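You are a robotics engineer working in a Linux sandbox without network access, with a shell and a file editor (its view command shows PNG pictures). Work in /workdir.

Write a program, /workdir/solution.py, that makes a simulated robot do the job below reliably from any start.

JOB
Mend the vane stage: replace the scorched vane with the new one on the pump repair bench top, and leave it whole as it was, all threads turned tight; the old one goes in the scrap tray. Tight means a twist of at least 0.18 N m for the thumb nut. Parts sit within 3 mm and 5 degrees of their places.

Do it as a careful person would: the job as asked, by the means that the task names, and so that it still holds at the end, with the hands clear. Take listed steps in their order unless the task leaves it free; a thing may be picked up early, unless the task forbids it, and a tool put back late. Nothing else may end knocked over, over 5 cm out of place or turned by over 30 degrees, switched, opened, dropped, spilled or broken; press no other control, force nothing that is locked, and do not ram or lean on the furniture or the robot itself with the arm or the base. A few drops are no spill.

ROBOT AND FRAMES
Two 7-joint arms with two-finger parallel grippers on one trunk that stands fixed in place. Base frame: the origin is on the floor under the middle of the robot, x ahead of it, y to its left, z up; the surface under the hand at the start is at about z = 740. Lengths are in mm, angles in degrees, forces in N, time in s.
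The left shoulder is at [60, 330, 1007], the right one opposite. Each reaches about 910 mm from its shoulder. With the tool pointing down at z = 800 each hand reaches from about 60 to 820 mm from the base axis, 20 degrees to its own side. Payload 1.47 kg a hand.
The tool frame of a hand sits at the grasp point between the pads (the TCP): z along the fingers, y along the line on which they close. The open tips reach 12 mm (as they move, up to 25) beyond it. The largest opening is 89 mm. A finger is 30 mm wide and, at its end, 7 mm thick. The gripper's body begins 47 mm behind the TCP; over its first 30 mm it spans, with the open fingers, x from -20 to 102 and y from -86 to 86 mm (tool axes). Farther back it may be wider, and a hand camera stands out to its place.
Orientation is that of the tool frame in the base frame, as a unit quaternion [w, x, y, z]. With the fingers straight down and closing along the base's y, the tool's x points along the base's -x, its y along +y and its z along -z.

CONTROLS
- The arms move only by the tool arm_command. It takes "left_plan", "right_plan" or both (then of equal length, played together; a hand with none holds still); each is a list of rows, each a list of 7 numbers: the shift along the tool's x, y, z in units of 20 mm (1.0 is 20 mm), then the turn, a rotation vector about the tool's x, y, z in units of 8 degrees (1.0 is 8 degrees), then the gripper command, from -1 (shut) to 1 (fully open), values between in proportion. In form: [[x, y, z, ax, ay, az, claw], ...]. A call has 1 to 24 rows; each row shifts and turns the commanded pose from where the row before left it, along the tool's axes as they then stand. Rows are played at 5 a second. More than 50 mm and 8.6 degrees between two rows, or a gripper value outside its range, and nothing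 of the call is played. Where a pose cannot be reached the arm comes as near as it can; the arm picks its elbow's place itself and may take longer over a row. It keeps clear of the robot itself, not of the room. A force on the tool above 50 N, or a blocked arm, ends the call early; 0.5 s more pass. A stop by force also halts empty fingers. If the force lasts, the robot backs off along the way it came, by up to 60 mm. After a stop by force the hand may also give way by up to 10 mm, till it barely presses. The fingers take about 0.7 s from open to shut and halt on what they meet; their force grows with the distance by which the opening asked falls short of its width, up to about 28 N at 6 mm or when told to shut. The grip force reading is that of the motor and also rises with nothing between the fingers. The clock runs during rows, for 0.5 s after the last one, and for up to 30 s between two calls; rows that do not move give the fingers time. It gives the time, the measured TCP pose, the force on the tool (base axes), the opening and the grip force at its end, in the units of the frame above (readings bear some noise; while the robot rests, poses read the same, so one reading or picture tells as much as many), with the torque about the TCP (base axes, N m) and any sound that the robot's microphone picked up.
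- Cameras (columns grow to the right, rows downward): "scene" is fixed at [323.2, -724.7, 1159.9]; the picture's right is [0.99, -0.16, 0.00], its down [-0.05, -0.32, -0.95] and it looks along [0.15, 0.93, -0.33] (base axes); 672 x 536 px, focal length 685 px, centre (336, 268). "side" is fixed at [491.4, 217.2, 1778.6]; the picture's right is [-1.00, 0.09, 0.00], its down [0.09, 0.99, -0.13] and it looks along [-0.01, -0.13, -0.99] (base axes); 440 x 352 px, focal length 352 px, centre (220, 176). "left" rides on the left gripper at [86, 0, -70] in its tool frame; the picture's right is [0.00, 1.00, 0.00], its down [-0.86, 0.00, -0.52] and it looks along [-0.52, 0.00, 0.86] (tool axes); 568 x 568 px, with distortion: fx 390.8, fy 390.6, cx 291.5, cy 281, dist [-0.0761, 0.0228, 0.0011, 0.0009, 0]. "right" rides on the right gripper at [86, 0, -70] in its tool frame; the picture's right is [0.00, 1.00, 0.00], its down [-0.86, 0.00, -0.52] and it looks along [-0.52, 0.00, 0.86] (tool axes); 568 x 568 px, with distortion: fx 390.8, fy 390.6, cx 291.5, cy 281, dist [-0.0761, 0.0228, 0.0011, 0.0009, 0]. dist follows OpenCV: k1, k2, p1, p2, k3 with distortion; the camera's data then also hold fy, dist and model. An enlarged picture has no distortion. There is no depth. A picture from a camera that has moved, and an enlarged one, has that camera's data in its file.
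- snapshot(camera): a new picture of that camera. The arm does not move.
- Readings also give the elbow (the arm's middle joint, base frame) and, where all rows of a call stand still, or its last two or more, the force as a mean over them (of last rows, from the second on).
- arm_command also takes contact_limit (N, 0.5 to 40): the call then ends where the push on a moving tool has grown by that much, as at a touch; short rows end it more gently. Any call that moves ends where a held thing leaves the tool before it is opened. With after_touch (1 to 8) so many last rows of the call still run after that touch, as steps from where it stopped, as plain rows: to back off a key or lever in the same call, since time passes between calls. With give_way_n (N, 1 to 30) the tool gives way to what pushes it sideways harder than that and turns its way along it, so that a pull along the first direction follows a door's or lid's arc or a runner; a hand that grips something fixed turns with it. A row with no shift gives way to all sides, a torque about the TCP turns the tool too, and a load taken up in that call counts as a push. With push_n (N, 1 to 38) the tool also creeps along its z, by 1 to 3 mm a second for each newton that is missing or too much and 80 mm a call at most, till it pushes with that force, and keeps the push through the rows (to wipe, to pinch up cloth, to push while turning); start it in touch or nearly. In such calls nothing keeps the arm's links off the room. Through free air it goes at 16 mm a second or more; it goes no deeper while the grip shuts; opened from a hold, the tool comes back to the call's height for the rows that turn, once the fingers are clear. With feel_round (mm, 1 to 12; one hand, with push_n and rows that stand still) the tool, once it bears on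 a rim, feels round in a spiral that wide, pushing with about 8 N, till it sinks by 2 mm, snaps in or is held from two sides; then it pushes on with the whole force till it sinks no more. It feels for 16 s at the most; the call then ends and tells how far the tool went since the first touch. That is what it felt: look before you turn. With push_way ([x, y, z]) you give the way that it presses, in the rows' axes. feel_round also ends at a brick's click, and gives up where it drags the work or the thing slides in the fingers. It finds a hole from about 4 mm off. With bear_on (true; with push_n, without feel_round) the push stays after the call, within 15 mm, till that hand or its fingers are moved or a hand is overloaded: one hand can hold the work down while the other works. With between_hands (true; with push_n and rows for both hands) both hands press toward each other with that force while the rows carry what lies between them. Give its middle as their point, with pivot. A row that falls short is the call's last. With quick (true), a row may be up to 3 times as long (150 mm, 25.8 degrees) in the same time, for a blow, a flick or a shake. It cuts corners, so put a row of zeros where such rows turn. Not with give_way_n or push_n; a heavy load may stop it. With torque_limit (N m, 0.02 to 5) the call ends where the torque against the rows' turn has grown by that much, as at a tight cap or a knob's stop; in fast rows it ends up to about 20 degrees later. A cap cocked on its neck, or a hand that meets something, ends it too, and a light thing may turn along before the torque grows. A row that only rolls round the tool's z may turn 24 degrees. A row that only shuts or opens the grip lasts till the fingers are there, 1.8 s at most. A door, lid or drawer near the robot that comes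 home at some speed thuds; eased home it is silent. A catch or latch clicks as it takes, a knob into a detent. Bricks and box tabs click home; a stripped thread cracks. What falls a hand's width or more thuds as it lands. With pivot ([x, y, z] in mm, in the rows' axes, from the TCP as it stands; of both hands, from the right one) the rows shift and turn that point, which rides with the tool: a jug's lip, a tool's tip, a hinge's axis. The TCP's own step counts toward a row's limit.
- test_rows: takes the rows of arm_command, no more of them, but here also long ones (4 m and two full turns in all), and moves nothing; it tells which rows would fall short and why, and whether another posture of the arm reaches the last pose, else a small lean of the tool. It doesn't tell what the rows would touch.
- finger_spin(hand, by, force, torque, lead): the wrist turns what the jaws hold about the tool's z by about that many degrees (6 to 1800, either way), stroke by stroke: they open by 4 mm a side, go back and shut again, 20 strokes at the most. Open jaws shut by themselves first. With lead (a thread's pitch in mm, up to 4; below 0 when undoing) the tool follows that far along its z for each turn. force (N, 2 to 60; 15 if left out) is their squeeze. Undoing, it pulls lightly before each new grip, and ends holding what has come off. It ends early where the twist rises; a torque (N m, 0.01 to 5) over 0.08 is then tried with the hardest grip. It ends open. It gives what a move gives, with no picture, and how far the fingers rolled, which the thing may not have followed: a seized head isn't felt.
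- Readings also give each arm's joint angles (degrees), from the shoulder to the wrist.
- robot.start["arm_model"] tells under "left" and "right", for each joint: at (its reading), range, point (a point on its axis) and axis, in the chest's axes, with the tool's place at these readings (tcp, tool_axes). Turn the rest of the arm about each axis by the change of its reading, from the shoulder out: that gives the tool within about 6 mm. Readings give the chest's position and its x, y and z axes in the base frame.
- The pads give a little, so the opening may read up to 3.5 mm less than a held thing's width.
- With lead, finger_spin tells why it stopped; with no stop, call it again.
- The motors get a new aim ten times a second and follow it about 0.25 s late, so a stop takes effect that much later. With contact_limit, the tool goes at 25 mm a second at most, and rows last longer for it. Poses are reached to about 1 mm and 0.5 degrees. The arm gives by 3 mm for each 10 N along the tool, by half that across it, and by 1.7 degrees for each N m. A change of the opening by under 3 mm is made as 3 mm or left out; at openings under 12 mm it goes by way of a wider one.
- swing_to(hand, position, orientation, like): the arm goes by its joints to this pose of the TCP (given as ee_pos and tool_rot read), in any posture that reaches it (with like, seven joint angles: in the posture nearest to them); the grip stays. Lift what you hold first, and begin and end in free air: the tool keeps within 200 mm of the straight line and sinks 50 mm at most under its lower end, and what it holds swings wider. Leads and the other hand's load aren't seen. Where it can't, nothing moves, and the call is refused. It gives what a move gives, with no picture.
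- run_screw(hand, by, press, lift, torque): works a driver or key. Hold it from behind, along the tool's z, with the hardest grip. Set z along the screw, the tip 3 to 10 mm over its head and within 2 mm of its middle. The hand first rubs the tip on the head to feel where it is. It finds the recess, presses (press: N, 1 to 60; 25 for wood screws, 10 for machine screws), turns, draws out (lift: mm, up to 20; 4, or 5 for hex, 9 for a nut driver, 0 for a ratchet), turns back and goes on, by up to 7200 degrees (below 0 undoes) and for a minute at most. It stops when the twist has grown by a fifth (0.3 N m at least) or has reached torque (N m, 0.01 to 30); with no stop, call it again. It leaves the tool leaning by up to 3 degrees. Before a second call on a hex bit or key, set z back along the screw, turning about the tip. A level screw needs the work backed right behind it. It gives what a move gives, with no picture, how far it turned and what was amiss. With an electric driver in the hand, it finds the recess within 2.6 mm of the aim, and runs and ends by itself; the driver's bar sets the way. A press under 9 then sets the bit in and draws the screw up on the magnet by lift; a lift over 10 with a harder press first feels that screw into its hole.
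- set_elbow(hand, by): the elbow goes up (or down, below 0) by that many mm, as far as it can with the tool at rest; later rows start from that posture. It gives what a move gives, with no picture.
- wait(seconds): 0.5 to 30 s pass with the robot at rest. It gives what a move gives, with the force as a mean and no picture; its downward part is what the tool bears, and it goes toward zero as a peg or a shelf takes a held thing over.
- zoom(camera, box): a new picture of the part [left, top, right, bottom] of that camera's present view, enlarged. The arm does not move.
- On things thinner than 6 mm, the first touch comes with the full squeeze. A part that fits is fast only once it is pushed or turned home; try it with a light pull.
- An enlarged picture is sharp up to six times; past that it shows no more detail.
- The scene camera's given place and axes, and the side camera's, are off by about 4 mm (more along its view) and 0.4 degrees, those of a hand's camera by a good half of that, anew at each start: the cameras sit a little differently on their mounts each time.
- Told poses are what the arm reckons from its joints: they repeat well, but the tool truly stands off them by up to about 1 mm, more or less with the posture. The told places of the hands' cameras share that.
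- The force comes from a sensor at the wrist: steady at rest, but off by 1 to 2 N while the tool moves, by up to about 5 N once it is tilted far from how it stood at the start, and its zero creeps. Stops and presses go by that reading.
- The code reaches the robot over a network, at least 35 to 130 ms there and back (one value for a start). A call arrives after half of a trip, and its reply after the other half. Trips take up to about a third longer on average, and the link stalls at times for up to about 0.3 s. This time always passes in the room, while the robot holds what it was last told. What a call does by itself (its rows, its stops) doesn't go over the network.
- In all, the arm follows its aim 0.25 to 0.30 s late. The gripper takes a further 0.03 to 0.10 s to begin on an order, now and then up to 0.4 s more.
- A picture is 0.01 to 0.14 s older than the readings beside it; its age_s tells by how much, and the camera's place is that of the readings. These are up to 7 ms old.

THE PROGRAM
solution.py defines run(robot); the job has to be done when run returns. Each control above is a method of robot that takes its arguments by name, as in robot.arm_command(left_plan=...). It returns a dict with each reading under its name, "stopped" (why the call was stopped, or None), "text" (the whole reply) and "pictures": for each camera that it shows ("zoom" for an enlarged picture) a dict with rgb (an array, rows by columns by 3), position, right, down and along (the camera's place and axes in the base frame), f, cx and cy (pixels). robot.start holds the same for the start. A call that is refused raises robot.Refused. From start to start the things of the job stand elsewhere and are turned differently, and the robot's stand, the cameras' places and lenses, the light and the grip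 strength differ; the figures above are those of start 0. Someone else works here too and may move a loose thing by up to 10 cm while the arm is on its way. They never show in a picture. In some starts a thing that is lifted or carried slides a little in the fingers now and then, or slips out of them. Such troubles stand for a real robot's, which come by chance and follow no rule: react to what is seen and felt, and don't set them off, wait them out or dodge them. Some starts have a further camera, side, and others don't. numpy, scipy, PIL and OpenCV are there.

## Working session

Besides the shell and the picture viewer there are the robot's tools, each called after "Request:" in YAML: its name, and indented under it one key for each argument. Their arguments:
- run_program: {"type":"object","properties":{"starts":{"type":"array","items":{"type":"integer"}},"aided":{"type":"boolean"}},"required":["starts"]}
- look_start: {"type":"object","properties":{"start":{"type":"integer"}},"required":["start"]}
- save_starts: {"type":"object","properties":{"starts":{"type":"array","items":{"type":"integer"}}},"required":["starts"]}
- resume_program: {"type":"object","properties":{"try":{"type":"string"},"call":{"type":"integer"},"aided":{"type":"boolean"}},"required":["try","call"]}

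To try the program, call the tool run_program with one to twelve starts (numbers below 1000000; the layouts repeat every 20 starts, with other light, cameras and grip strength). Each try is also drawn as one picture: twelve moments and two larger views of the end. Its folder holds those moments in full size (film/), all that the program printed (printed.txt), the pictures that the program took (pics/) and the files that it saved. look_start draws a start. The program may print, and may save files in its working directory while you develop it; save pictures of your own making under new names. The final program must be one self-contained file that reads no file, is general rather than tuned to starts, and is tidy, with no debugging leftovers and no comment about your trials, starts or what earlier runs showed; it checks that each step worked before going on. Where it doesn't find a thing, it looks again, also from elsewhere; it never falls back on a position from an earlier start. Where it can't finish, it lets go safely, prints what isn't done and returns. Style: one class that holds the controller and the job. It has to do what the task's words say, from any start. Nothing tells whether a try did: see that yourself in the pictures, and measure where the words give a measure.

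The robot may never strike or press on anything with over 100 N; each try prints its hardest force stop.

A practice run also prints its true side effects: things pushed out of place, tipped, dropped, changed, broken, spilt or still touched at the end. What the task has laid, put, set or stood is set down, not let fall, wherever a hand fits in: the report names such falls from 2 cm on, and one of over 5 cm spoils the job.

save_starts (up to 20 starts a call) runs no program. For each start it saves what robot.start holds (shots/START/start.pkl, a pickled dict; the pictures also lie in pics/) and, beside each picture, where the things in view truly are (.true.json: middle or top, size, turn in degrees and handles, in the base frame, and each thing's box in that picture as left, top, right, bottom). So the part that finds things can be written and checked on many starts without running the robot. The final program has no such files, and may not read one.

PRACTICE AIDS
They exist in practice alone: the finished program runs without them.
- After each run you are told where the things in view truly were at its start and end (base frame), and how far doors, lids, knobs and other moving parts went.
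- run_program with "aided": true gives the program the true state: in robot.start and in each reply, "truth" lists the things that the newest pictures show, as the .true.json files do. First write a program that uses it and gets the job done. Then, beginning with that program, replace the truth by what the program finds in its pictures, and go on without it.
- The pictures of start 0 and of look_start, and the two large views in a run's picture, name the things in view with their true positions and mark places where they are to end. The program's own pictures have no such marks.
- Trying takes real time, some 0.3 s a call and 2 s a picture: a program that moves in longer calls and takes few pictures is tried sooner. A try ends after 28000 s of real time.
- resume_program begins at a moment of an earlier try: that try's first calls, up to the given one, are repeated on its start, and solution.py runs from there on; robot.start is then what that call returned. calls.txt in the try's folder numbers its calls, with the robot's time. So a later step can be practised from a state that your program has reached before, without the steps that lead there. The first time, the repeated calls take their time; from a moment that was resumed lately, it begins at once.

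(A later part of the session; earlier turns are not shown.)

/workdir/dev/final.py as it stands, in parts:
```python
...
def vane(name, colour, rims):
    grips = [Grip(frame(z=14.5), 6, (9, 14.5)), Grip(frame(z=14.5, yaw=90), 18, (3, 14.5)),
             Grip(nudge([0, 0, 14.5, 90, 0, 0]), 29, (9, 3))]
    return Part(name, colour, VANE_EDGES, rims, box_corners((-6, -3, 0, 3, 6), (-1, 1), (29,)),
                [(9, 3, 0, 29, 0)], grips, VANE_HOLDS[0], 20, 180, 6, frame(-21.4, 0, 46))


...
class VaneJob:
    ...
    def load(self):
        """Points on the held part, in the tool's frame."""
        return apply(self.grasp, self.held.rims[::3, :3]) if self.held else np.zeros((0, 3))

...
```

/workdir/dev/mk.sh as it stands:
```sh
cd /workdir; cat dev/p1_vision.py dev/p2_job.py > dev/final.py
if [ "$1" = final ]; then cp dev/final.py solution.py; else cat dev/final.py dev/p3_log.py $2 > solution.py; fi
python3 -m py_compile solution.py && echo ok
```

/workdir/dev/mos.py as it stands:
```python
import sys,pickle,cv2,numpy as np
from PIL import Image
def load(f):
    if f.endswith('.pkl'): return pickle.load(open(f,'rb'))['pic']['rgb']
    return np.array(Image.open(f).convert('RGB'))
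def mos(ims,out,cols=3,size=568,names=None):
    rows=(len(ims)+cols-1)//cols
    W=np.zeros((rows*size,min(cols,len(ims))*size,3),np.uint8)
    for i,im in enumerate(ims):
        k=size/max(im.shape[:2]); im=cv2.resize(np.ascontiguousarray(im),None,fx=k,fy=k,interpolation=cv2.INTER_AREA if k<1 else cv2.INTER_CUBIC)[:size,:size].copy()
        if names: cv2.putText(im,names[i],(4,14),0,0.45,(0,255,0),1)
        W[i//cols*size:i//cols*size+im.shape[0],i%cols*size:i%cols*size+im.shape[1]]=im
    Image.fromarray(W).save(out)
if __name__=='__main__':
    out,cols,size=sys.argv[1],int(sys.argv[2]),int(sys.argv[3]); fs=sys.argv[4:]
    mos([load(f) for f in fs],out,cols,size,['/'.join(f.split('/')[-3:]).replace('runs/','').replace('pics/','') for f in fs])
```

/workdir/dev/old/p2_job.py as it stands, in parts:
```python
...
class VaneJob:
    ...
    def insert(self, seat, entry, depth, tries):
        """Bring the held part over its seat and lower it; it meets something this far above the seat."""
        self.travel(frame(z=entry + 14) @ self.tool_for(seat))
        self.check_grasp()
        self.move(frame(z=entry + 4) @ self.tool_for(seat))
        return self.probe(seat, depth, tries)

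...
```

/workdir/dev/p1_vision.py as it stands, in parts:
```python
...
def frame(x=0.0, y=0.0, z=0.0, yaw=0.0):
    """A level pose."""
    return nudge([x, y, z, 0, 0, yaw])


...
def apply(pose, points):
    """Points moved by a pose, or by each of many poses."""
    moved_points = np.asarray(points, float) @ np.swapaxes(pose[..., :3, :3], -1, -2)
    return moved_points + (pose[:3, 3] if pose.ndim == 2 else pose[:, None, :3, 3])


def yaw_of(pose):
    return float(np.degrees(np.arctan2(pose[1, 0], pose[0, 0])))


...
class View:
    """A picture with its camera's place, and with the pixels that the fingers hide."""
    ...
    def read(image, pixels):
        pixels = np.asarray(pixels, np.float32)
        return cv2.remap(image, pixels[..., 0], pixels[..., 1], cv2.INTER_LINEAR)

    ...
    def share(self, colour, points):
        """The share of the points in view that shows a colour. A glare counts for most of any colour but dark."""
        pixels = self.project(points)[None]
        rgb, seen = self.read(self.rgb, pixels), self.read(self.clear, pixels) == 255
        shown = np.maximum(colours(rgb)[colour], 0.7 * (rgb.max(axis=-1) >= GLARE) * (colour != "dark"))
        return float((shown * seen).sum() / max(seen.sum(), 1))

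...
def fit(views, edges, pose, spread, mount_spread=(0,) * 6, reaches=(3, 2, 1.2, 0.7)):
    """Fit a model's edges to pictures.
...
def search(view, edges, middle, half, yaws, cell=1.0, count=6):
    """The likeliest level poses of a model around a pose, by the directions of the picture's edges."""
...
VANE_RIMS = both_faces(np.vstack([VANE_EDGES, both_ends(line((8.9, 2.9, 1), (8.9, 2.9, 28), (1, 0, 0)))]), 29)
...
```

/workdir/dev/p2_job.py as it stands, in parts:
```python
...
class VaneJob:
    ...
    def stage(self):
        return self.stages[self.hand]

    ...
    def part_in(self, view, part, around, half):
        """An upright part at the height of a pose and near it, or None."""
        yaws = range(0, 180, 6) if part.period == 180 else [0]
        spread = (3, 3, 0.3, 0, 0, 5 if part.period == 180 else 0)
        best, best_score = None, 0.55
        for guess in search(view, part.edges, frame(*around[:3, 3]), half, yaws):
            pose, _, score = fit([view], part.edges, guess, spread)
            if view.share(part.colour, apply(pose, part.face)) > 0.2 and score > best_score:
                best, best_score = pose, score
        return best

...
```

```bash
cd /workdir && grep -l "held thing" runs/059_*/log.txt; grep -h "held thing" runs/059_*/log.txt | cut -c1-120; ls runs | tail -40 | tr '\n' ' '; cat dev/e8.py; cat dev/seeks.py
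```

```text
runs/059_start80/log.txt
runs/059_start81/log.txt
runs/059_start97/log.txt
runs/059_start98/log.txt
runs/059_start99/log.txt
 340.7   # stopped in row 10 (right hand): the held thing lef  F [-0.7, -0.4, 0.0] w 0.0 [339.7, 217.3, 813.1] J [41.8, 
 881.4   # stopped in row 1 (right hand): the held thing left  F [0.1, -0.7, 1.0] w 0.0 [440.0, 216.1, 789.1] J [64.8, 5
 701.0   # stopped in row 5 (right hand): the held thing left  F [-0.1, 0.0, -0.8] w 0.0 [421.8, -1.8, 858.9] J [21.8, 1
 243.2   # stopped in row 7 (right hand): the held thing left  F [-1.1, 0.0, 0.0] w 0.0 [362.7, 81.9, 806.9] J [20.7, 24
 547.4    # stopped in row 2 (right hand): the held thing left  F [-0.2, -0.1, -0.6] w 0.0 [506.6, -227.6, 824.7] J [3.7
054_start78 054_start84 055_start77 055_start78 055_start84 056_start100 056_start101 056_start102 056_start103 056_start104 056_start105 056_start106 056_start107 056_start108 056_start109 056_start110 056_start111 057_start112 057_start113 057_start114 057_start115 057_start116 057_start117 057_start118 057_start119 057_start120 057_start124 057_start127 057_start129 058_start115 059_start80 059_start81 059_start84 059_start87 059_start94 059_start95 059_start96 059_start97 059_start98 059_start99 
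import random
_RATE = {'thumb nut': 0.15, 'end cover': 0.35, 'stator ring': 0.45, 'scorched vane': 0.45, 'new vane': 0.45}
_go = VaneJob.go_over; _R = [None]; _LEFT = [3]
def _go2(job, target):
    if _R[0] is None: _R[0] = random.Random(int(sum(job.robot.start['right_ee_pos']) * 10) + _SEED)
    rng = _R[0]; start = job.aim[job.hand]; far = np.linalg.norm(target[:3, 3] - start[:3, 3])
    if not (job.held and far > 60 and _LEFT[0] and rng.random() < _RATE[job.held.name]): return _go(job, target)
    _LEFT[0] -= 1
    d = rng.uniform(10, min(far, 200)) if rng.random() < 0.6 else rng.uniform(0.75, 1) * min(far, 260); play = job.play; part = job.held
    def cut(rows, **k):
        if not rows: return True
        p = start.copy(); n = len(rows) - 1
        for i, r in enumerate(rows):
            p = p @ nudge(np.r_[r[:3] * 20, r[3:6] * 8])
            if np.linalg.norm(p[:3, 3] - start[:3, 3]) > d: n = max(i - 1, 0); break
        rows = [r.copy() for r in rows[:n + 2]]
        for r in rows[n:]: r[6] = min(2 * (job.width + 14) / 89 - 1, 1)
        job.held = None; job.claw[job.hand] = rows[-1][6]
        play(rows); job.aim[job.hand] = job.tool()
        part.pose, part.lost = job.tool() @ job.grasp, True
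        _p('! DROPPED', part.name, 'd%.0f' % d, 'at rel', part.pose[:3, 3] - job.stage[:3, 3])
        raise Lost
    job.play = cut
    try: return _go(job, target)
    finally: del job.play
VaneJob.go_over = _go2
# mosaic of what each search of an unaided run saw: python3 dev/seeks.py RUNGLOB
import sys,glob,cv2,os; sys.path.insert(0,'/workdir/dev')
from mos import mos
ims,labs=[],[]
for d in sorted(glob.glob('/workdir/runs/'+sys.argv[1])):
    fs=[f for f in sorted(glob.glob(d+'/pics/*.png')) if not os.path.basename(f).startswith('000')]
    k=''.join('z' if 'zoom' in f else 'S' for f in fs); print(os.path.basename(d),k)
    i=k.find('SSSS')
    while i>=0:
        for j in (i-1,i+1,i+4):
            ims.append(cv2.imread(fs[j])[...,::-1]); labs.append(d[-3:]+' '+os.path.basename(fs[j])[:-4])
        i=k.find('SSSS',i+4)
if ims: mos(ims,'/workdir/v.png',6,230,labs)
```

```bash
cd /workdir && sed -n 1,30p runs/059_start81/log.txt | cut -c1-200; grep -n "tray_in\|scrap\|release" runs/059_start81/log.txt | cut -c1-200
```

```text
  14.3  feel_to <546.5 48.7 848.8 y-120.0> = 15.82  at <546.4 48.0 864.6 y-120.3> F [-0.4, 0.1, 0.5] w 0.0
  28.0  fit (v1,v2,v3,v4,v5,v6) <546.7 50.1 740.2 y90.0> d [ 1.41 -0.27  0.    0.    0.    0.03] q0.75 mount [ 0.37 -2.12  5.24  0.    0.    0.  ]
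  28.0  fit (v1,v2,v3,v4,v5,v6) <546.8 50.1 740.2 y90.0> d [ 0.05 -0.02  0.    0.    0.   -0.05] q0.87 mount [-0.55 -0.07 -0.29  0.    0.18  0.14]
  28.0 measure = True 
  28.0 tray_in v-1 <596.8 300.1 740.2 y0.0> = <476.7 345.3 740.2 y-68.2> 
  38.5 UNWIND [118.3, 31.0, -156.6, 126.0, 12.0, 83.2, -133.0] -> [-28.6, -28.0, -1.6, 126.5, -0.6, 81.4, -119.8] <348.9 500.3 1069.3 y-89.8>
  51.0  feel_to <541.0 52.1 843.8 y128.5> = 21.79  at <538.4 54.1 865.4 y128.6> F [-0.6, -0.4, 0.9] w 0.0
  64.6  fit (v7,v8,v9,v10,v11,v12) <544.7 51.2 741.0 y90.1> d [-0.92 -3.71  0.    0.    0.    0.05] q0.76 mount [2.58 2.42 1.85 0.   0.   0.  ]
  64.6  fit (v7,v8,v9,v10,v11,v12) <544.8 51.2 741.0 y90.1> d [ 0.02 -0.04  0.    0.    0.   -0.03] q0.91 mount [ 0.77 -0.4  -0.11 -0.11 -0.26 -0.06]
  64.6 measure = True 
  70.5 part_in v13 new vane <604.8 -198.8 745.0 y0.0> 150 = <749.9 -120.3 745.0 y107.4> q0.60 s0.35
  78.8 TRAVEL SHORT <747.4 -112.2 846.4 y-72.6 t9.3,-29.8> at <733.3 -121.8 1035.3 y-56.7 t15.9,-23.8> J [37.2, 61.9, -49.6, 24.3, 14.4, 92.5, 71.8]
  79.8 part_in v14 new vane <749.9 -120.3 745.0 y-72.6> 18 = None q0.40 s0.35
  83.7 part_in v15 new vane <604.8 -198.8 745.0 y0.0> 150 = <606.1 -198.5 744.9 y88.2> q0.86 s1.00
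  87.1 part_in v16 new vane <606.1 -198.5 744.9 y-91.8> 18 = <605.7 -197.7 744.9 y90.1> q1.00 s1.00
  87.1 > undo right thumb nut
  90.9  nut_rise thumb nut = -0.12 q0.96 s0.90
  96.5  feel_to <544.9 1.2 851.4 y-84.7> = -0.80  at <544.7 0.7 850.6 y-84.8> F [-0.2, -0.2, 0.0] w 35.6
 159.2  close_on thumb nut <544.9 1.2 830.0 y153.3> grip25 = True  at <546.0 0.8 858.7 y153.5> F [3.1, -0.6, -0.1] w 25.6
 160.1   feel_to <544.9 1.2 866.0 y153.3> 6 = -0.85  at <544.7 1.8 866.8 y153.3> F [0.0, 0.0, -0.3] w 25.6
 160.1  lift = True 
 160.1  > park right
 168.2   feel_to <530.4 -99.8 765.7 y123.3> = 3.80  at <530.3 -99.4 769.5 y123.0> F [-0.4, -0.3, 0.4] w 25.6
 168.2   > release right <529.6 -98.4 741.0 y122.9>
 173.1  part_in v18 thumb nut <529.6 -98.4 741.0 y122.9> 18 = <529.0 -98.8 741.1 y0.0> q0.96 s0.94
 173.1 > undo right thumb nut
 176.8  nut_rise thumb nut = -0.08 q1.00 s0.83
 186.9  feel_to <544.7 101.2 851.4 y-77.3> = 0.49  at <543.9 101.0 851.9 y-77.3 t0.2,0.3> F [0.2, -0.2, 0.4] w 36.0
 252.3  close_on thumb nut <544.7 101.2 830.0 y160.7> grip25 = True  at <545.3 101.1 858.6 y160.8 t0.3,0.2> F [2.7, -0.7, 0.2] w 25.2
 253.2   feel_to <544.7 101.2 866.0 y160.7> 6 = -0.54  at <543.8 101.6 866.5 y160.8> F [0.4, -0.5, -0.2] w 25.2
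5:  28.0 tray_in v-1 <596.8 300.1 740.2 y0.0> = <476.7 345.3 740.2 y-68.2> 
24: 168.2   > release right <529.6 -98.4 741.0 y122.9>
50: 337.5    > release left <441.3 214.6 740.2 y-21.4>
89: 537.9    > release right <395.1 66.9 741.0 y127.9>
116: 623.9    > release right <410.0 -84.2 741.0 y-81.6>
127: 658.1  > scrap left
130: 665.8   > release left <477.1 344.5 744.0 y90.0>
131: 672.9   tray_in v68 <476.7 345.3 740.2 y-68.2> = <472.5 360.9 740.2 y-71.6> 
132: 674.0  scrapped = True 
145: 714.3   > release right <545.2 29.0 787.0 y90.2>
158: 742.7  > release right <544.8 51.2 787.0 y90.1>
171: 766.3  > release right <544.8 51.2 817.0 y90.1>
```

```bash
cd /workdir && grep -h "part_in .*new vane.* 150 " runs/04[5-9]_*/log.txt runs/05*/log.txt | awk '{print $(NF-1), $NF}' | sort | uniq -c | sort -k2 | head -60; grep -c "part_in .*new vane.* 150 " runs/05*/log.txt | grep -v ":1$" | grep -v ":0$"; python3 - <<'E'
import pickle,cv2,numpy as np
d=pickle.load(open('/workdir/runs/059_start81/v013.pkl','rb'))
a=cv2.imdecode(d['rgb'],1)
d=pickle.load(open('/workdir/runs/059_start81/v015.pkl','rb'))
b=cv2.imdecode(d['rgb'],1)
cv2.imwrite('/workdir/v.png',np.hstack([a,b])[...,::-1])
E
```

```text
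      1 q0.50 s1.00
      1 q0.52 s1.00
      1 q0.55 s0.00
      1 q0.57 s0.49
      2 q0.57 s1.00
      1 q0.60 s0.35
      2 q0.60 s1.00
      1 q0.62 s0.00
      1 q0.62 s1.00
      2 q0.64 s0.00
      1 q0.64 s0.70
      3 q0.67 s1.00
      1 q0.71 s0.70
      1 q0.71 s0.80
      3 q0.71 s1.00
      2 q0.74 s0.70
      1 q0.76 s0.00
      2 q0.76 s1.00
      2 q0.79 s1.00
      1 q0.81 s0.07
      2 q0.81 s1.00
      1 q0.83 s0.00
      2 q0.83 s1.00
      1 q0.86 s0.00
      1 q0.86 s0.21
      5 q0.86 s1.00
      4 q0.88 s1.00
      4 q0.90 s1.00
      1 q0.93 s0.00
      4 q0.93 s1.00
      6 q0.95 s1.00
      1 q0.98 s0.80
      9 q0.98 s1.00
      5 q1.00 s1.00
runs/051_start86/log.txt:2
runs/051_start91/log.txt:2
runs/059_start81/log.txt:2
```

View /workdir/v.png

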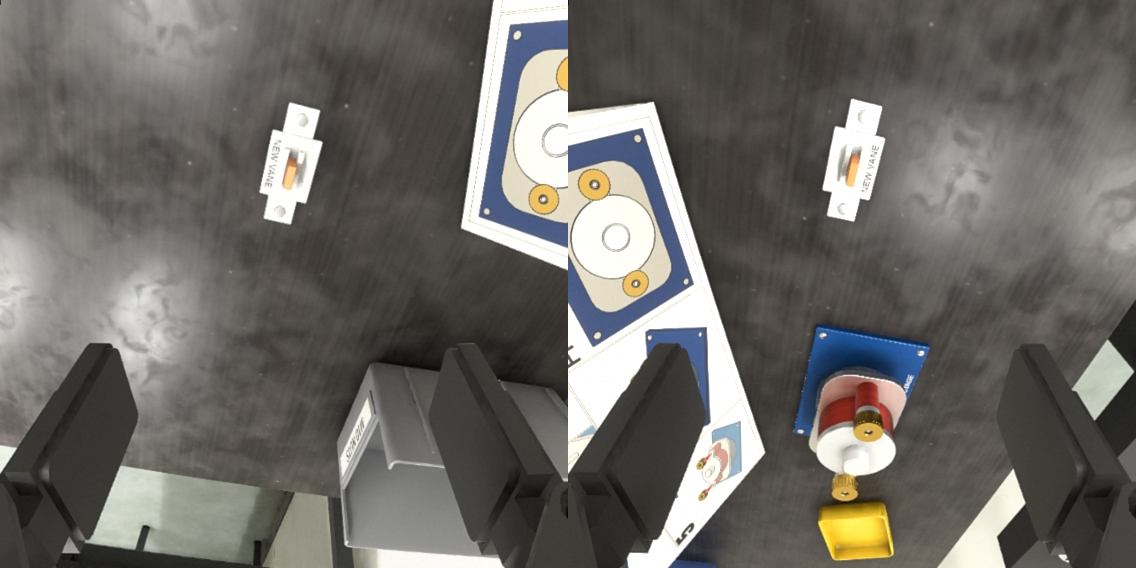

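```bash
cd /workdir && cat dev/lv.py && cat > /tmp/t.py <<'E'
import sys,glob,re; sys.path.insert(0,'/workdir/dev')
exec(open('/workdir/dev/p1_vision.py').read()+open('/workdir/dev/p2_job.py').read())
import pickle
def load(p):
    d=pickle.load(open(p,'rb')); v=View.__new__(View); v.__dict__.update(d)
    v.rgb=cv2.imdecode(d['rgb'],1); v.clear=cv2.imdecode(d['clear'],0); v.smooth=cv2.GaussianBlur(v.rgb.astype(np.float32),(0,0),0.8); return v
part=vane('new vane','orange',VANE_RIMS)
for run,n in (('059_start81',13),('051_start86',13),('051_start91',13)):
    v=load('/workdir/runs/%s/v%03d.pkl'%(run,n))
    around=frame(60,-250,4)@frame(*v.stage[:3,3]); print(run)
    for g in search(v,part.edges,frame(*around[:3,3]),150,range(0,180,6)):
        pose,_,s=fit([v],part.edges,g,(3,3,.3,0,0,5))
        print((pose[:3,3]-v.stage[:3,3]).round(1),round(yaw_of(pose)),'q%.2f s%.2f'%(s,v.share('orange',apply(pose,part.face))))
E
python3 /tmp/t.py; grep -h "part_in .*new vane.* 150 " runs/051_start86/log.txt runs/051_start91/log.txt
```

```text
import sys,pickle,glob; sys.path.insert(0,'/workdir/dev')
from final import *
from mos import mos
from tv import over
np.set_printoptions(precision=2,suppress=True,linewidth=170)
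def V(run,n):
    d=pickle.load(open((glob.glob(f'/workdir/runs/{run}') or glob.glob(f'/workdir/runs/{run}*'))[0]+'/v%03d.pkl'%n,'rb')); v=View.__new__(View); v.__dict__.update(d)
    v.rgb=cv2.imdecode(d['rgb'],-1); v.clear=cv2.imdecode(d['clear'],-1); v.smooth=cv2.GaussianBlur(v.rgb.astype(np.float32),(0,0),0.8); return v
if __name__=='__main__':
    run=sys.argv[1]; ns=[int(a) for a in sys.argv[2:]]
    mos([V(run,n).rgb for n in ns],'/workdir/v.png',min(4,len(ns)),470,['%s v%d'%(run,n) for n in ns])
059_start81
[  58.1 -250.     4. ] 91 q0.48 s1.00
[  73.6 -241.8    4. ] 90 q0.40 s0.70
[  59.4 -238.6    4. ] 95 q0.55 s0.80
[  45.1 -250.5    4. ] 91 q0.48 s0.35
[ 205.1 -171.5    4. ] 107 q0.60 s0.35
[  73.6 -234.3    4. ] 90 q0.40 s0.70
051_start86
[  58.7 -249.7    4. ] 92 q0.50 s1.00
[  73.1 -236.6    4. ] 96 q0.43 s0.00
[  74.8 -243.1    4. ] 90 q0.43 s0.00
[  67.5 -276.1    4. ] 90 q0.50 s0.07
[  47.5 -250.6    4. ] 89 q0.55 s0.00
[ 132.2 -190.6    4. ] 164 q0.45 s0.70
051_start91
[  58.2 -249.6    4. ] 91 q0.50 s1.00
[  58.5 -237.     4. ] 88 q0.45 s0.60
[  74.3 -246.3    4. ] 90 q0.40 s0.70
[ 132.5 -251.8    4. ] 166 q0.38 s0.70
[  45.5 -249.8    4. ] 88 q0.45 s0.14
[  74.4 -238.     4. ] 89 q0.38 s0.70
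  66.9 part_in v13 new vane <557.4 -300.0 744.2 y0.0> 150 = None q0.55 s0.00
  73.7 part_in v14 new vane <557.4 -300.0 744.2 y0.0> 150 = <558.0 -300.5 744.1 y89.7> q0.90 s1.00
  65.5 part_in v13 new vane <555.6 -299.1 743.1 y0.0> 150 = None q0.50 s1.00
  72.3 part_in v14 new vane <555.6 -299.1 743.1 y0.0> 150 = <555.4 -298.8 743.1 y89.8> q0.95 s1.00
```

```bash
cd /workdir && grep -h "part_in .* = <" runs/04[5-9]_*/log.txt runs/05*/log.txt | python3 -c "
import sys,re,collections
R=collections.defaultdict(list)
for l in sys.stdin:
    m=re.search(r'part_in v\S+ (\w+ \w+) .* (\d+) = .* q(\S+) s(\S+)',l)
    R[m[1],m[2]].append((float(m[3]),float(m[4])))
for k,v in R.items():
    v.sort(key=lambda a:a[0]-0.3*(1-a[1])); print(k,len(v),v[:8])
"
```

```text
('new vane', '150') 69 [(0.62, 0.0), (0.64, 0.0), (0.6, 0.35), (0.57, 0.49), (0.76, 0.0), (0.81, 0.07), (0.64, 0.7), (0.57, 1.0)]
('new vane', '18') 157 [(0.69, 0.8), (0.88, 0.5), (0.81, 1.0), (0.81, 1.0), (0.88, 1.0), (0.88, 1.0), (0.9, 1.0), (0.9, 1.0)]
('thumb nut', '18') 237 [(0.66, 0.54), (1.0, 0.37), (0.93, 0.71), (0.95, 0.66), (0.95, 0.68), (0.93, 0.75), (0.95, 0.71), (0.95, 0.71)]
('end cover', '18') 179 [(0.72, 1.0), (0.73, 1.0), (0.75, 1.0), (0.75, 1.0), (0.75, 1.0), (0.75, 1.0), (0.76, 1.0), (0.76, 1.0)]
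('stator ring', '18') 211 [(0.64, 1.0), (0.66, 1.0), (0.8, 1.0), (0.8, 1.0), (0.81, 1.0), (0.81, 1.0), (0.82, 1.0), (0.82, 1.0)]
```

```bash
cd /workdir && python3 - <<'E'
import pickle,glob
last=None
for p in sorted(glob.glob('runs/059_start81/v*.pkl')):
    d=pickle.load(open(p,'rb'))
    for t in d['truth'] or []:
        if 'tray' in t['name']:
            c=(tuple(t.get('centre',())),t.get('yaw'))
            if c!=last: print(p,d['t'],d['hand'],c)
            last=c
E
sed -n 30,52p runs/059_start81/log.txt | cut -c1-220
```

```text
runs/059_start81/v001.pkl 9.2 left ((476.0, 346.0, 752.0), -68.0)
runs/059_start81/v020.pkl 260.2 right ((471.0, 362.0, 752.0), -72.0)
 253.2   feel_to <544.7 101.2 866.0 y160.7> 6 = -0.54  at <543.8 101.6 866.5 y160.8> F [0.4, -0.5, -0.2] w 25.2
 253.2  lift = True 
 253.2  > park right
 257.0   ! DROPPED thumb nut d34 at rel [-48.65  47.31 102.  ]
 257.0  ! park Lost 
 260.2  nut_rise thumb nut = None q0.20 s-1.00
 260.2  > recover right thumb nut
 260.2   > seek right thumb nut
 276.8    likely_points (v21,v22,v23,v24) thumb nut [496.12  98.55 843.  ] = ([505.12 266.55 755.  ],[445.12 428.55 763.  ],[430.12 377.55 787.  ]) 
 304.6    pose_in (v25,v26,v27,v28) thumb nut [505.12 266.55 755.  ] = <505.2 275.6 740.2 y-21.4> q0.93 s-1.00
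 304.6   > pick_up left thumb nut
 304.6    best_hold thumb nut = (grip25,<509.4 266.0 766.2 y-66.4>) 
 323.4    feel_to <509.4 266.0 811.2 y-66.4> = 1.33  at <508.4 265.1 811.1 y-66.4> F [0.6, 0.1, -0.3] w 35.6
 327.4    feel_to <509.4 266.0 764.2 y-66.4> = 0.50  at <508.8 265.0 764.7 y-66.4> F [0.6, 0.2, -0.4] w 35.6
 328.4    close_on thumb nut <505.2 275.6 740.2 y-21.4> grip25 = True  at <509.0 265.1 765.1 y-66.4> F [1.1, 0.7, 0.5] w 25.2
 329.5     feel_to <509.4 266.0 778.2 y-66.4> 14 = -0.38  at <509.1 266.1 778.6 y-66.4> F [0.4, 0.4, -0.9] w 25.2
 329.5    lift = True 
 329.5   pick_up = True 
 329.5   > park left right None
 337.5    feel_to <446.2 204.9 761.1 y-66.4> = 4.41  at <445.8 204.4 765.5 y-66.4> F [0.1, 0.4, 0.2] w 25.2
 337.5    > release left <441.3 214.6 740.2 y-21.4>
 350.0  part_in v29 thumb nut <441.3 214.6 740.2 y83.6> 18 = <439.5 216.0 740.8 y0.0> q1.00 s0.72
 350.0 > take_off right end cover
```

```bash
cd /workdir && python3 - <<'E'
p='dev/p2_job.py'; s=open(p).read()
old='''            if view.share(part.colour, apply(pose, part.face)) > 0.2 and score > best_score:
                best, best_score = pose, score
'''
new='''            share = view.share(part.colour, apply(pose, part.face))
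            score *= 0.7 + 0.3 * share
            if share > 0.2 and score > best_score:
                best, best_score = pose, score
'''
assert s.count(old)==1
open(p,'w').write(s.replace(old,new))
E
sh dev/mk.sh final && tail -5 solution.py && grep -n "open(\|pickle\|truth\|_SEED" solution.py; python3 -m pyflakes solution.py 2>/dev/null; awk 'length>120' solution.py | wc -l; cp solution.py dev/final_060.py
```

```text
ok
        print("The vane stage is mended.")


def run(robot):
    VaneJob(robot).mend()
0
```

Request:
run_program:
  starts: [130,131,132,133,134,135,136,137,138,139,141,143]

```text
start 130: the program ran to its end; ended at 686 s after 441 calls; force stops 0; side effects: none; picture: runs/060_start130/film.png
truly, at the start (base frame, mm): vane middle [556.0, -250.0, 758.0], turned -90.0 degrees; stator ring middle [496.0, 0.0, 801.0], turned -90.0 degrees; end cover middle [496.0, 0.0, 828.0], turned -90.0 degrees; thumb nut middle [496.0, 50.0, 830.0], turned -90.0 degrees; thumb nut middle [496.0, -50.0, 830.0], turned -90.0 degrees; scrap top [575.0, 281.0, 744.0], turned -81.0 degrees; scrap tray middle [575.0, 281.0, 752.0], turned -81.0 degrees; vane stage leaflet middle [751.0, -82.0, 873.0], turned -75.0 degrees
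truly, at the end (base frame, mm): vane middle [496.0, -21.0, 800.0], turned -90.0 degrees; vane middle [496.0, 21.0, 800.0], turned -90.0 degrees; stator ring middle [496.0, 0.0, 801.0], turned -90.0 degrees; end cover middle [496.0, 0.0, 828.0], turned -90.0 degrees; thumb nut middle [496.0, 50.0, 830.0], turned 95.0 degrees; thumb nut middle [496.0, -50.0, 830.0], turned 76.0 degrees; scorched vane middle [571.0, 278.0, 758.0], turned -90.0 degrees; scrap top [575.0, 281.0, 744.0], turned -81.0 degrees; scrap tray middle [575.0, 281.0, 752.0], turned -81.0 degrees
The vane stage is mended.

start 131: the program ran to its end; ended at 686 s after 434 calls; force stops 0; side effects: none; picture: runs/060_start131/film.png
truly, at the start (base frame, mm): vane middle [556.0, -300.0, 758.0], turned -90.0 degrees; stator ring middle [496.0, -50.0, 801.0], turned -90.0 degrees; end cover middle [496.0, -50.0, 828.0], turned -90.0 degrees; thumb nut middle [496.0, 0.0, 830.0], turned -90.0 degrees; thumb nut middle [496.0, -100.0, 830.0], turned -90.0 degrees; scrap top [543.0, 270.0, 744.0], turned -113.0 degrees; scrap tray middle [543.0, 270.0, 752.0], turned -113.0 degrees
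truly, at the end (base frame, mm): vane middle [496.0, -72.0, 800.0], turned -90.0 degrees; vane middle [496.0, -29.0, 800.0], turned -90.0 degrees; stator ring middle [497.0, -50.0, 801.0], turned -90.0 degrees; end cover middle [497.0, -50.0, 828.0], turned -90.0 degrees; thumb nut middle [496.0, 0.0, 830.0], turned 100.0 degrees; thumb nut middle [496.0, -100.0, 830.0], turned 83.0 degrees; scorched vane middle [539.0, 271.0, 758.0], turned -89.0 degrees; scrap top [543.0, 270.0, 744.0], turned -113.0 degrees; scrap tray middle [543.0, 270.0, 752.0], turned -113.0 degrees
The vane stage is mended.

start 132: the program ran to its end; ended at 678 s after 423 calls; force stops 0; side effects: none; picture: runs/060_start132/film.png
truly, at the start (base frame, mm): vane middle [506.0, -200.0, 758.0], turned -90.0 degrees; stator ring middle [446.0, 50.0, 801.0], turned -90.0 degrees; end cover middle [446.0, 50.0, 828.0], turned -90.0 degrees; thumb nut middle [446.0, 100.0, 830.0], turned -90.0 degrees; thumb nut middle [446.0, 0.0, 830.0], turned -90.0 degrees; scrap top [471.0, 275.0, 744.0], turned -81.0 degrees; scrap tray middle [471.0, 275.0, 752.0], turned -81.0 degrees; ring binder middle [736.0, 590.0, 899.0], turned -90.0 degrees; vane stage leaflet middle [738.0, 64.0, 873.0], turned -78.0 degrees
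truly, at the end (base frame, mm): vane middle [446.0, 29.0, 800.0], turned -90.0 degrees; vane middle [446.0, 71.0, 800.0], turned -90.0 degrees; stator ring middle [446.0, 50.0, 801.0], turned -90.0 degrees; end cover middle [446.0, 50.0, 828.0], turned -90.0 degrees; thumb nut middle [446.0, 100.0, 830.0], turned 83.0 degrees; thumb nut middle [446.0, 0.0, 830.0], turned 76.0 degrees; scorched vane middle [474.0, 272.0, 758.0], turned -90.0 degrees; scrap top [471.0, 275.0, 744.0], turned -81.0 degrees; scrap tray middle [471.0, 275.0, 752.0], turned -81.0 degrees; ring binder middle [736.0, 590.0, 899.0], turned -90.0 degrees
The vane stage is mended.

start 133: the program ran to its end; ended at 670 s after 419 calls; force stops 0; side effects: none; picture: runs/060_start133/film.png
truly, at the start (base frame, mm): vane middle [506.0, -250.0, 758.0], turned -90.0 degrees; stator ring middle [446.0, 0.0, 801.0], turned -90.0 degrees; end cover middle [446.0, 0.0, 828.0], turned -90.0 degrees; thumb nut middle [446.0, 50.0, 830.0], turned -90.0 degrees; thumb nut middle [446.0, -50.0, 830.0], turned -90.0 degrees; scrap top [484.0, 239.0, 744.0], turned -79.0 degrees; scrap tray middle [484.0, 239.0, 752.0], turned -79.0 degrees; vane stage leaflet middle [704.0, -47.0, 873.0], turned -79.0 degrees
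truly, at the end (base frame, mm): vane middle [447.0, -21.0, 800.0], turned -89.0 degrees; vane middle [446.0, 21.0, 800.0], turned -90.0 degrees; stator ring middle [447.0, 0.0, 801.0], turned -90.0 degrees; end cover middle [446.0, 1.0, 828.0], turned -90.0 degrees; thumb nut middle [446.0, 50.0, 830.0], turned 91.0 degrees; thumb nut middle [446.0, -50.0, 830.0], turned 82.0 degrees; scorched vane middle [480.0, 242.0, 758.0], turned -89.0 degrees; scrap top [484.0, 239.0, 744.0], turned -79.0 degrees; scrap tray middle [484.0, 239.0, 752.0], turned -79.0 degrees; ring binder middle [736.0, 540.0, 899.0], turned -90.0 degrees
The vane stage is mended.

start 134: the program ran to its end; ended at 718 s after 435 calls; force stops 0; side effects: none; picture: runs/060_start134/film.png
truly, at the start (base frame, mm): vane middle [506.0, -200.0, 758.0], turned -90.0 degrees; stator ring middle [446.0, 50.0, 801.0], turned -90.0 degrees; end cover middle [446.0, 50.0, 828.0], turned -90.0 degrees; thumb nut middle [446.0, 100.0, 830.0], turned -90.0 degrees; thumb nut middle [446.0, 0.0, 830.0], turned -90.0 degrees; scrap top [624.0, 248.0, 744.0], turned -91.0 degrees; vane stage leaflet middle [639.0, -73.0, 873.0], turned -88.0 degrees; scrap tray middle [624.0, 248.0, 752.0], turned -91.0 degrees
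truly, at the end (base frame, mm): stator ring middle [446.0, 50.0, 801.0], turned -90.0 degrees; end cover middle [446.0, 50.0, 828.0], turned -90.0 degrees; thumb nut middle [446.0, 100.0, 830.0], turned 99.0 degrees; thumb nut middle [446.0, 0.0, 830.0], turned 76.0 degrees; scorched vane middle [625.0, 250.0, 758.0], turned 105.0 degrees; scrap top [624.0, 248.0, 744.0], turned -91.0 degrees; ring binder middle [736.0, 590.0, 899.0], turned -90.0 degrees
The vane stage is mended.

start 135: the program ran to its end; ended at 805 s after 487 calls; force stops 0; side effects: none; picture: runs/060_start135/film.png
truly, at the start (base frame, mm): vane middle [556.0, -200.0, 758.0], turned -90.0 degrees; stator ring middle [496.0, 50.0, 801.0], turned -90.0 degrees; end cover middle [496.0, 50.0, 828.0], turned -90.0 degrees; thumb nut middle [496.0, 100.0, 830.0], turned -90.0 degrees; thumb nut middle [496.0, 0.0, 830.0], turned -90.0 degrees; scrap top [438.0, 266.0, 744.0], turned -122.0 degrees; scrap tray middle [438.0, 266.0, 752.0], turned -122.0 degrees; vane stage leaflet middle [772.0, -3.0, 873.0], turned -105.0 degrees
truly, at the end (base frame, mm): vane middle [496.0, 29.0, 800.0], turned -90.0 degrees; vane middle [496.0, 71.0, 800.0], turned -90.0 degrees; stator ring middle [496.0, 50.0, 801.0], turned -90.0 degrees; end cover middle [496.0, 50.0, 828.0], turned -90.0 degrees; thumb nut middle [496.0, 100.0, 830.0], turned -31.0 degrees; thumb nut middle [496.0, 0.0, 830.0], turned 78.0 degrees; scorched vane middle [436.0, 265.0, 758.0], turned -89.0 degrees; scrap top [438.0, 266.0, 744.0], turned -122.0 degrees; scrap tray middle [438.0, 266.0, 752.0], turned -122.0 degrees
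The vane stage is mended.

start 136: the program ran to its end; ended at 678 s after 415 calls; force stops 0; side effects: none; picture: runs/060_start136/film.png
truly, at the start (base frame, mm): vane middle [656.0, -250.0, 758.0], turned -90.0 degrees; stator ring middle [596.0, 0.0, 801.0], turned -90.0 degrees; end cover middle [596.0, 0.0, 828.0], turned -90.0 degrees; thumb nut middle [596.0, 50.0, 830.0], turned -90.0 degrees; thumb nut middle [596.0, -50.0, 830.0], turned -90.0 degrees; scrap top [628.0, 274.0, 744.0], turned -103.0 degrees; scrap tray middle [628.0, 274.0, 752.0], turned -103.0 degrees
truly, at the end (base frame, mm): vane middle [596.0, -21.0, 800.0], turned -90.0 degrees; stator ring middle [596.0, 0.0, 801.0], turned -90.0 degrees; end cover middle [597.0, 1.0, 828.0], turned -90.0 degrees; thumb nut middle [596.0, 50.0, 830.0], turned 94.0 degrees; thumb nut middle [596.0, -50.0, 830.0], turned 78.0 degrees; scorched vane middle [627.0, 274.0, 758.0], turned -90.0 degrees; scrap top [628.0, 274.0, 744.0], turned -103.0 degrees
The vane stage is mended.

start 137: the program ran to its end; ended at 754 s after 470 calls; force stops 0; side effects: none; picture: runs/060_start137/film.png
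truly, at the start (base frame, mm): vane middle [506.0, -150.0, 758.0], turned -90.0 degrees; stator ring middle [446.0, 100.0, 801.0], turned -90.0 degrees; end cover middle [446.0, 100.0, 828.0], turned -90.0 degrees; thumb nut middle [446.0, 150.0, 830.0], turned -90.0 degrees; thumb nut middle [446.0, 50.0, 830.0], turned -90.0 degrees; scrap top [609.0, 316.0, 744.0], turned -88.0 degrees; scrap tray middle [609.0, 316.0, 752.0], turned -88.0 degrees; vane stage leaflet middle [718.0, -5.0, 873.0], turned -95.0 degrees; ring binder middle [736.0, 640.0, 899.0], turned -90.0 degrees
truly, at the end (base frame, mm): vane middle [446.0, 79.0, 800.0], turned -89.0 degrees; stator ring middle [446.0, 100.0, 801.0], turned -90.0 degrees; end cover middle [446.0, 100.0, 828.0], turned -90.0 degrees; thumb nut middle [446.0, 150.0, 830.0], turned 96.0 degrees; thumb nut middle [446.0, 50.0, 830.0], turned 76.0 degrees; scorched vane middle [606.0, 311.0, 758.0], turned 120.0 degrees; scrap top [609.0, 316.0, 744.0], turned -88.0 degrees; ring binder middle [736.0, 640.0, 899.0], turned -90.0 degrees
The vane stage is mended.

start 138: the program ran to its end; ended at 671 s after 415 calls; force stops 0; side effects: none; picture: runs/060_start138/film.png
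truly, at the start (base frame, mm): vane middle [506.0, -300.0, 758.0], turned -90.0 degrees; stator ring middle [446.0, -50.0, 801.0], turned -90.0 degrees; end cover middle [446.0, -50.0, 828.0], turned -90.0 degrees; thumb nut middle [446.0, 0.0, 830.0], turned -90.0 degrees; thumb nut middle [446.0, -100.0, 830.0], turned -90.0 degrees; scrap top [474.0, 169.0, 744.0], turned -99.0 degrees; scrap tray middle [474.0, 169.0, 752.0], turned -99.0 degrees; vane stage leaflet middle [692.0, -138.0, 873.0], turned -103.0 degrees
truly, at the end (base frame, mm): vane middle [446.0, -71.0, 800.0], turned -90.0 degrees; vane middle [446.0, -29.0, 800.0], turned -90.0 degrees; stator ring middle [446.0, -49.0, 801.0], turned -90.0 degrees; end cover middle [446.0, -49.0, 828.0], turned -90.0 degrees; thumb nut middle [446.0, 0.0, 830.0], turned 92.0 degrees; thumb nut middle [446.0, -100.0, 830.0], turned 74.0 degrees; scorched vane middle [469.0, 166.0, 758.0], turned -89.0 degrees; scrap top [474.0, 169.0, 744.0], turned -99.0 degrees; scrap tray middle [474.0, 169.0, 752.0], turned -99.0 degrees; ring binder middle [736.0, 490.0, 899.0], turned -90.0 degrees
The vane stage is mended.

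start 139: the program ran to its end; ended at 674 s after 412 calls; force stops 0; side effects: none; picture: runs/060_start139/film.png
truly, at the start (base frame, mm): vane middle [506.0, -200.0, 758.0], turned -90.0 degrees; stator ring middle [446.0, 50.0, 801.0], turned -90.0 degrees; end cover middle [446.0, 50.0, 828.0], turned -90.0 degrees; thumb nut middle [446.0, 100.0, 830.0], turned -90.0 degrees; thumb nut middle [446.0, 0.0, 830.0], turned -90.0 degrees; scrap top [610.0, 315.0, 744.0], turned -94.0 degrees; vane stage leaflet middle [718.0, -73.0, 873.0], turned -104.0 degrees; scrap tray middle [610.0, 315.0, 752.0], turned -94.0 degrees
truly, at the end (base frame, mm): stator ring middle [446.0, 50.0, 801.0], turned -90.0 degrees; end cover middle [446.0, 50.0, 828.0], turned -90.0 degrees; thumb nut middle [446.0, 100.0, 830.0], turned 90.0 degrees; thumb nut middle [446.0, 0.0, 830.0], turned 73.0 degrees; scorched vane middle [606.0, 316.0, 758.0], turned 120.0 degrees; scrap top [610.0, 315.0, 744.0], turned -94.0 degrees; ring binder middle [736.0, 590.0, 899.0], turned -90.0 degrees
The vane stage is mended.

start 141: the program ran to its end; ended at 853 s after 531 calls; force stops 0; side effects: none; picture: runs/060_start141/film.png
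truly, at the start (base frame, mm): vane middle [606.0, -200.0, 758.0], turned -90.0 degrees; stator ring middle [546.0, 50.0, 801.0], turned -90.0 degrees; end cover middle [546.0, 50.0, 828.0], turned -90.0 degrees; thumb nut middle [546.0, 100.0, 830.0], turned -90.0 degrees; thumb nut middle [546.0, 0.0, 830.0], turned -90.0 degrees; scrap top [476.0, 346.0, 744.0], turned -68.0 degrees; scrap tray middle [476.0, 346.0, 752.0], turned -68.0 degrees; vane stage leaflet middle [792.0, 15.0, 873.0], turned -72.0 degrees
truly, at the end (base frame, mm): vane middle [546.0, 29.0, 800.0], turned -90.0 degrees; vane middle [546.0, 71.0, 800.0], turned -90.0 degrees; stator ring middle [547.0, 50.0, 801.0], turned -90.0 degrees; end cover middle [547.0, 51.0, 828.0], turned -90.0 degrees; thumb nut middle [546.0, 100.0, 830.0], turned 104.0 degrees; thumb nut middle [546.0, 0.0, 830.0], turned 66.0 degrees; scorched vane middle [475.0, 348.0, 758.0], turned -90.0 degrees; scrap top [476.0, 346.0, 744.0], turned -68.0 degrees; scrap tray middle [476.0, 346.0, 752.0], turned -68.0 degrees
The vane stage is mended.

start 143: the program ran to its end; ended at 916 s after 566 calls; force stops 0; side effects: none; picture: runs/060_start143/film.png
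truly, at the start (base frame, mm): vane middle [556.0, -250.0, 758.0], turned -90.0 degrees; stator ring middle [496.0, 0.0, 801.0], turned -90.0 degrees; end cover middle [496.0, 0.0, 828.0], turned -90.0 degrees; thumb nut middle [496.0, 50.0, 830.0], turned -90.0 degrees; thumb nut middle [496.0, -50.0, 830.0], turned -90.0 degrees; scrap top [486.0, 325.0, 744.0], turned -70.0 degrees; scrap tray middle [486.0, 325.0, 752.0], turned -70.0 degrees; vane stage leaflet middle [759.0, -41.0, 873.0], turned -76.0 degrees
truly, at the end (base frame, mm): vane middle [497.0, -21.0, 800.0], turned -90.0 degrees; vane middle [496.0, 21.0, 800.0], turned -90.0 degrees; stator ring middle [496.0, 0.0, 801.0], turned -90.0 degrees; end cover middle [496.0, 1.0, 828.0], turned -90.0 degrees; thumb nut middle [496.0, 50.0, 830.0], turned 95.0 degrees; thumb nut middle [496.0, -50.0, 830.0], turned 76.0 degrees; scorched vane middle [485.0, 324.0, 758.0], turned -89.0 degrees; scrap top [486.0, 325.0, 744.0], turned -70.0 degrees; scrap tray middle [486.0, 325.0, 752.0], turned -70.0 degrees
The vane stage is mended.
```

```bash
cd /workdir && python3 dev/seeks.py '060_*'; cat runs/060_start135/printed.txt | tail -5; ls runs/060_start135 runs/060_start135/pics | head -150 | tr '\n' ' '
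```

```text
060_start130 zzzzzzzzzzzzSzzzzzzzzzzzzzzzSSzzzzzzzzzzzzzzzzzz
060_start131 zzzzzzzzzzzzSSzzzzzzzzzzzzzzzSSzzzzzzzzzzzzzzzzzz
060_start132 zzzzzzzzzzzzSzzzzzzzzzzzzzzzSSzzzzzzzzzzzzzzzzzz
060_start133 zzzzzzzzzzzzSzzzzzzzzzzzzzzSSzzzzzzzzzzzzzzzzzz
060_start134 zzzzzzzzzzzzSzzzSSSSzzzzzzzzzzzzzzzzSSzzzzzzzzzzzzzzzzzz
060_start135 zzzzzzzzzzzzSzzzzzzzSSSSzzzzzzSSSSzzzzzzzzzzzSSzzzzzzzzzzzzzzzzzz
060_start136 zzzzzzzzzzzzSzzzzzzzzzzzzzzSSzzzzzzzzzzzzzzzzzz
060_start137 SzzzzzzzzzzzzSzzzzzzzzzzzzzzSSzzzzzzzSSSSzzzzzzzzzzzzzzzzzzzzz
060_start138 zzzzzzzzzzzzSzzzzzzzzzzzzzzSSzzzzzzzzzzzzzzzzzz
060_start139 zzzzzzzzzzzzSzzzzzzzzzzzzzzSSzzzzzzzzzzzzzzzzzz
060_start141 zzzzzzzzzzzzSzzzzzzzzzzzzzzzSSzzzzzzzzzzzzzzSSSSzzzzzzzzzzSSSSzzzzzzzz
060_start143 zzzzzzzzzzzzSSzzzzzzzzzSSSSzzzzzzzzSSzzzzzzSSSSzzzzzzzzzzzzSSSSzzzzzzzzzzzzzz
The vane stage is mended.
runs/060_start135: calls.txt film film.png pics printed.txt solution.py  runs/060_start135/pics: 000_left.json 000_left.png 000_right.json 000_right.png 000_scene.json 000_scene.png 000_side.json 000_side.png 007_zoom.json 007_zoom.png 015_zoom.json 015_zoom.png 019_zoom.json 019_zoom.png 022_zoom.json 022_zoom.png 026_zoom.json 026_zoom.png 029_zoom.json 029_zoom.png 039_zoom.json 039_zoom.png 047_zoom.json 047_zoom.png 051_zoom.json 051_zoom.png 054_zoom.json 054_zoom.png 058_zoom.json 058_zoom.png 061_zoom.json 061_zoom.png 065_right.json 065_right.png 068_zoom.json 068_zoom.png 072_zoom.json 072_zoom.png 120_zoom.json 120_zoom.png 124_zoom.json 124_zoom.png 171_zoom.json 171_zoom.png 174_zoom.json 174_zoom.png 189_zoom.json 189_zoom.png 197_right.json 197_right.png 200_right.json 200_right.png 203_right.json 203_right.png 207_right.json 207_right.png 212_zoom.json 212_zoom.png 215_zoom.json 215_zoom.png 219_zoom.json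 219_zoom.png 222_zoom.json 222_zoom.png 225_zoom.json 225_zoom.png 227_zoom.json 227_zoom.png 233_right.json 233_right.png 236_right.json 236_right.png 239_right.json 239_right.png 242_right.json 242_right.png 248_zoom.json 248_zoom.png 251_zoom.json 251_zoom.png 254_zoom.json 254_zoom.png 257_zoom.json 257_zoom.png 260_zoom.json 260_zoom.png 264_zoom.json 264_zoom.png 276_zoom.json 276_zoom.png 285_zoom.json 285_zoom.png 291_zoom.json 291_zoom.png 296_zoom.json 296_zoom.png 299_zoom.json 299_zoom.png 310_left.json 310_left.png 320_left.json 320_left.png 322_zoom.json 322_zoom.png 328_zoom.json 328_zoom.png 331_zoom.json 331_zoom.png 335_zoom.json 335_zoom.png 338_zoom.json 338_zoom.png 362_zoom.json 362_zoom.png 365_zoom.json 365_zoom.png 375_zoom.json 375_zoom.png 386_zoom.json 386_zoom.png 389_zoom.json 389_zoom.png 400_zoom.json 400_zoom.png 413_zoom.json 413_zoom.png 416_zoom.json 416_zoom.png 427_zoom.json 427_zoom.png 474_zoom.json 474_zoom.png 477_zoom.json 477_zoom.png 489_zoom.json 489_zoom.png 536_zoom.json 536_zoom.png 
```

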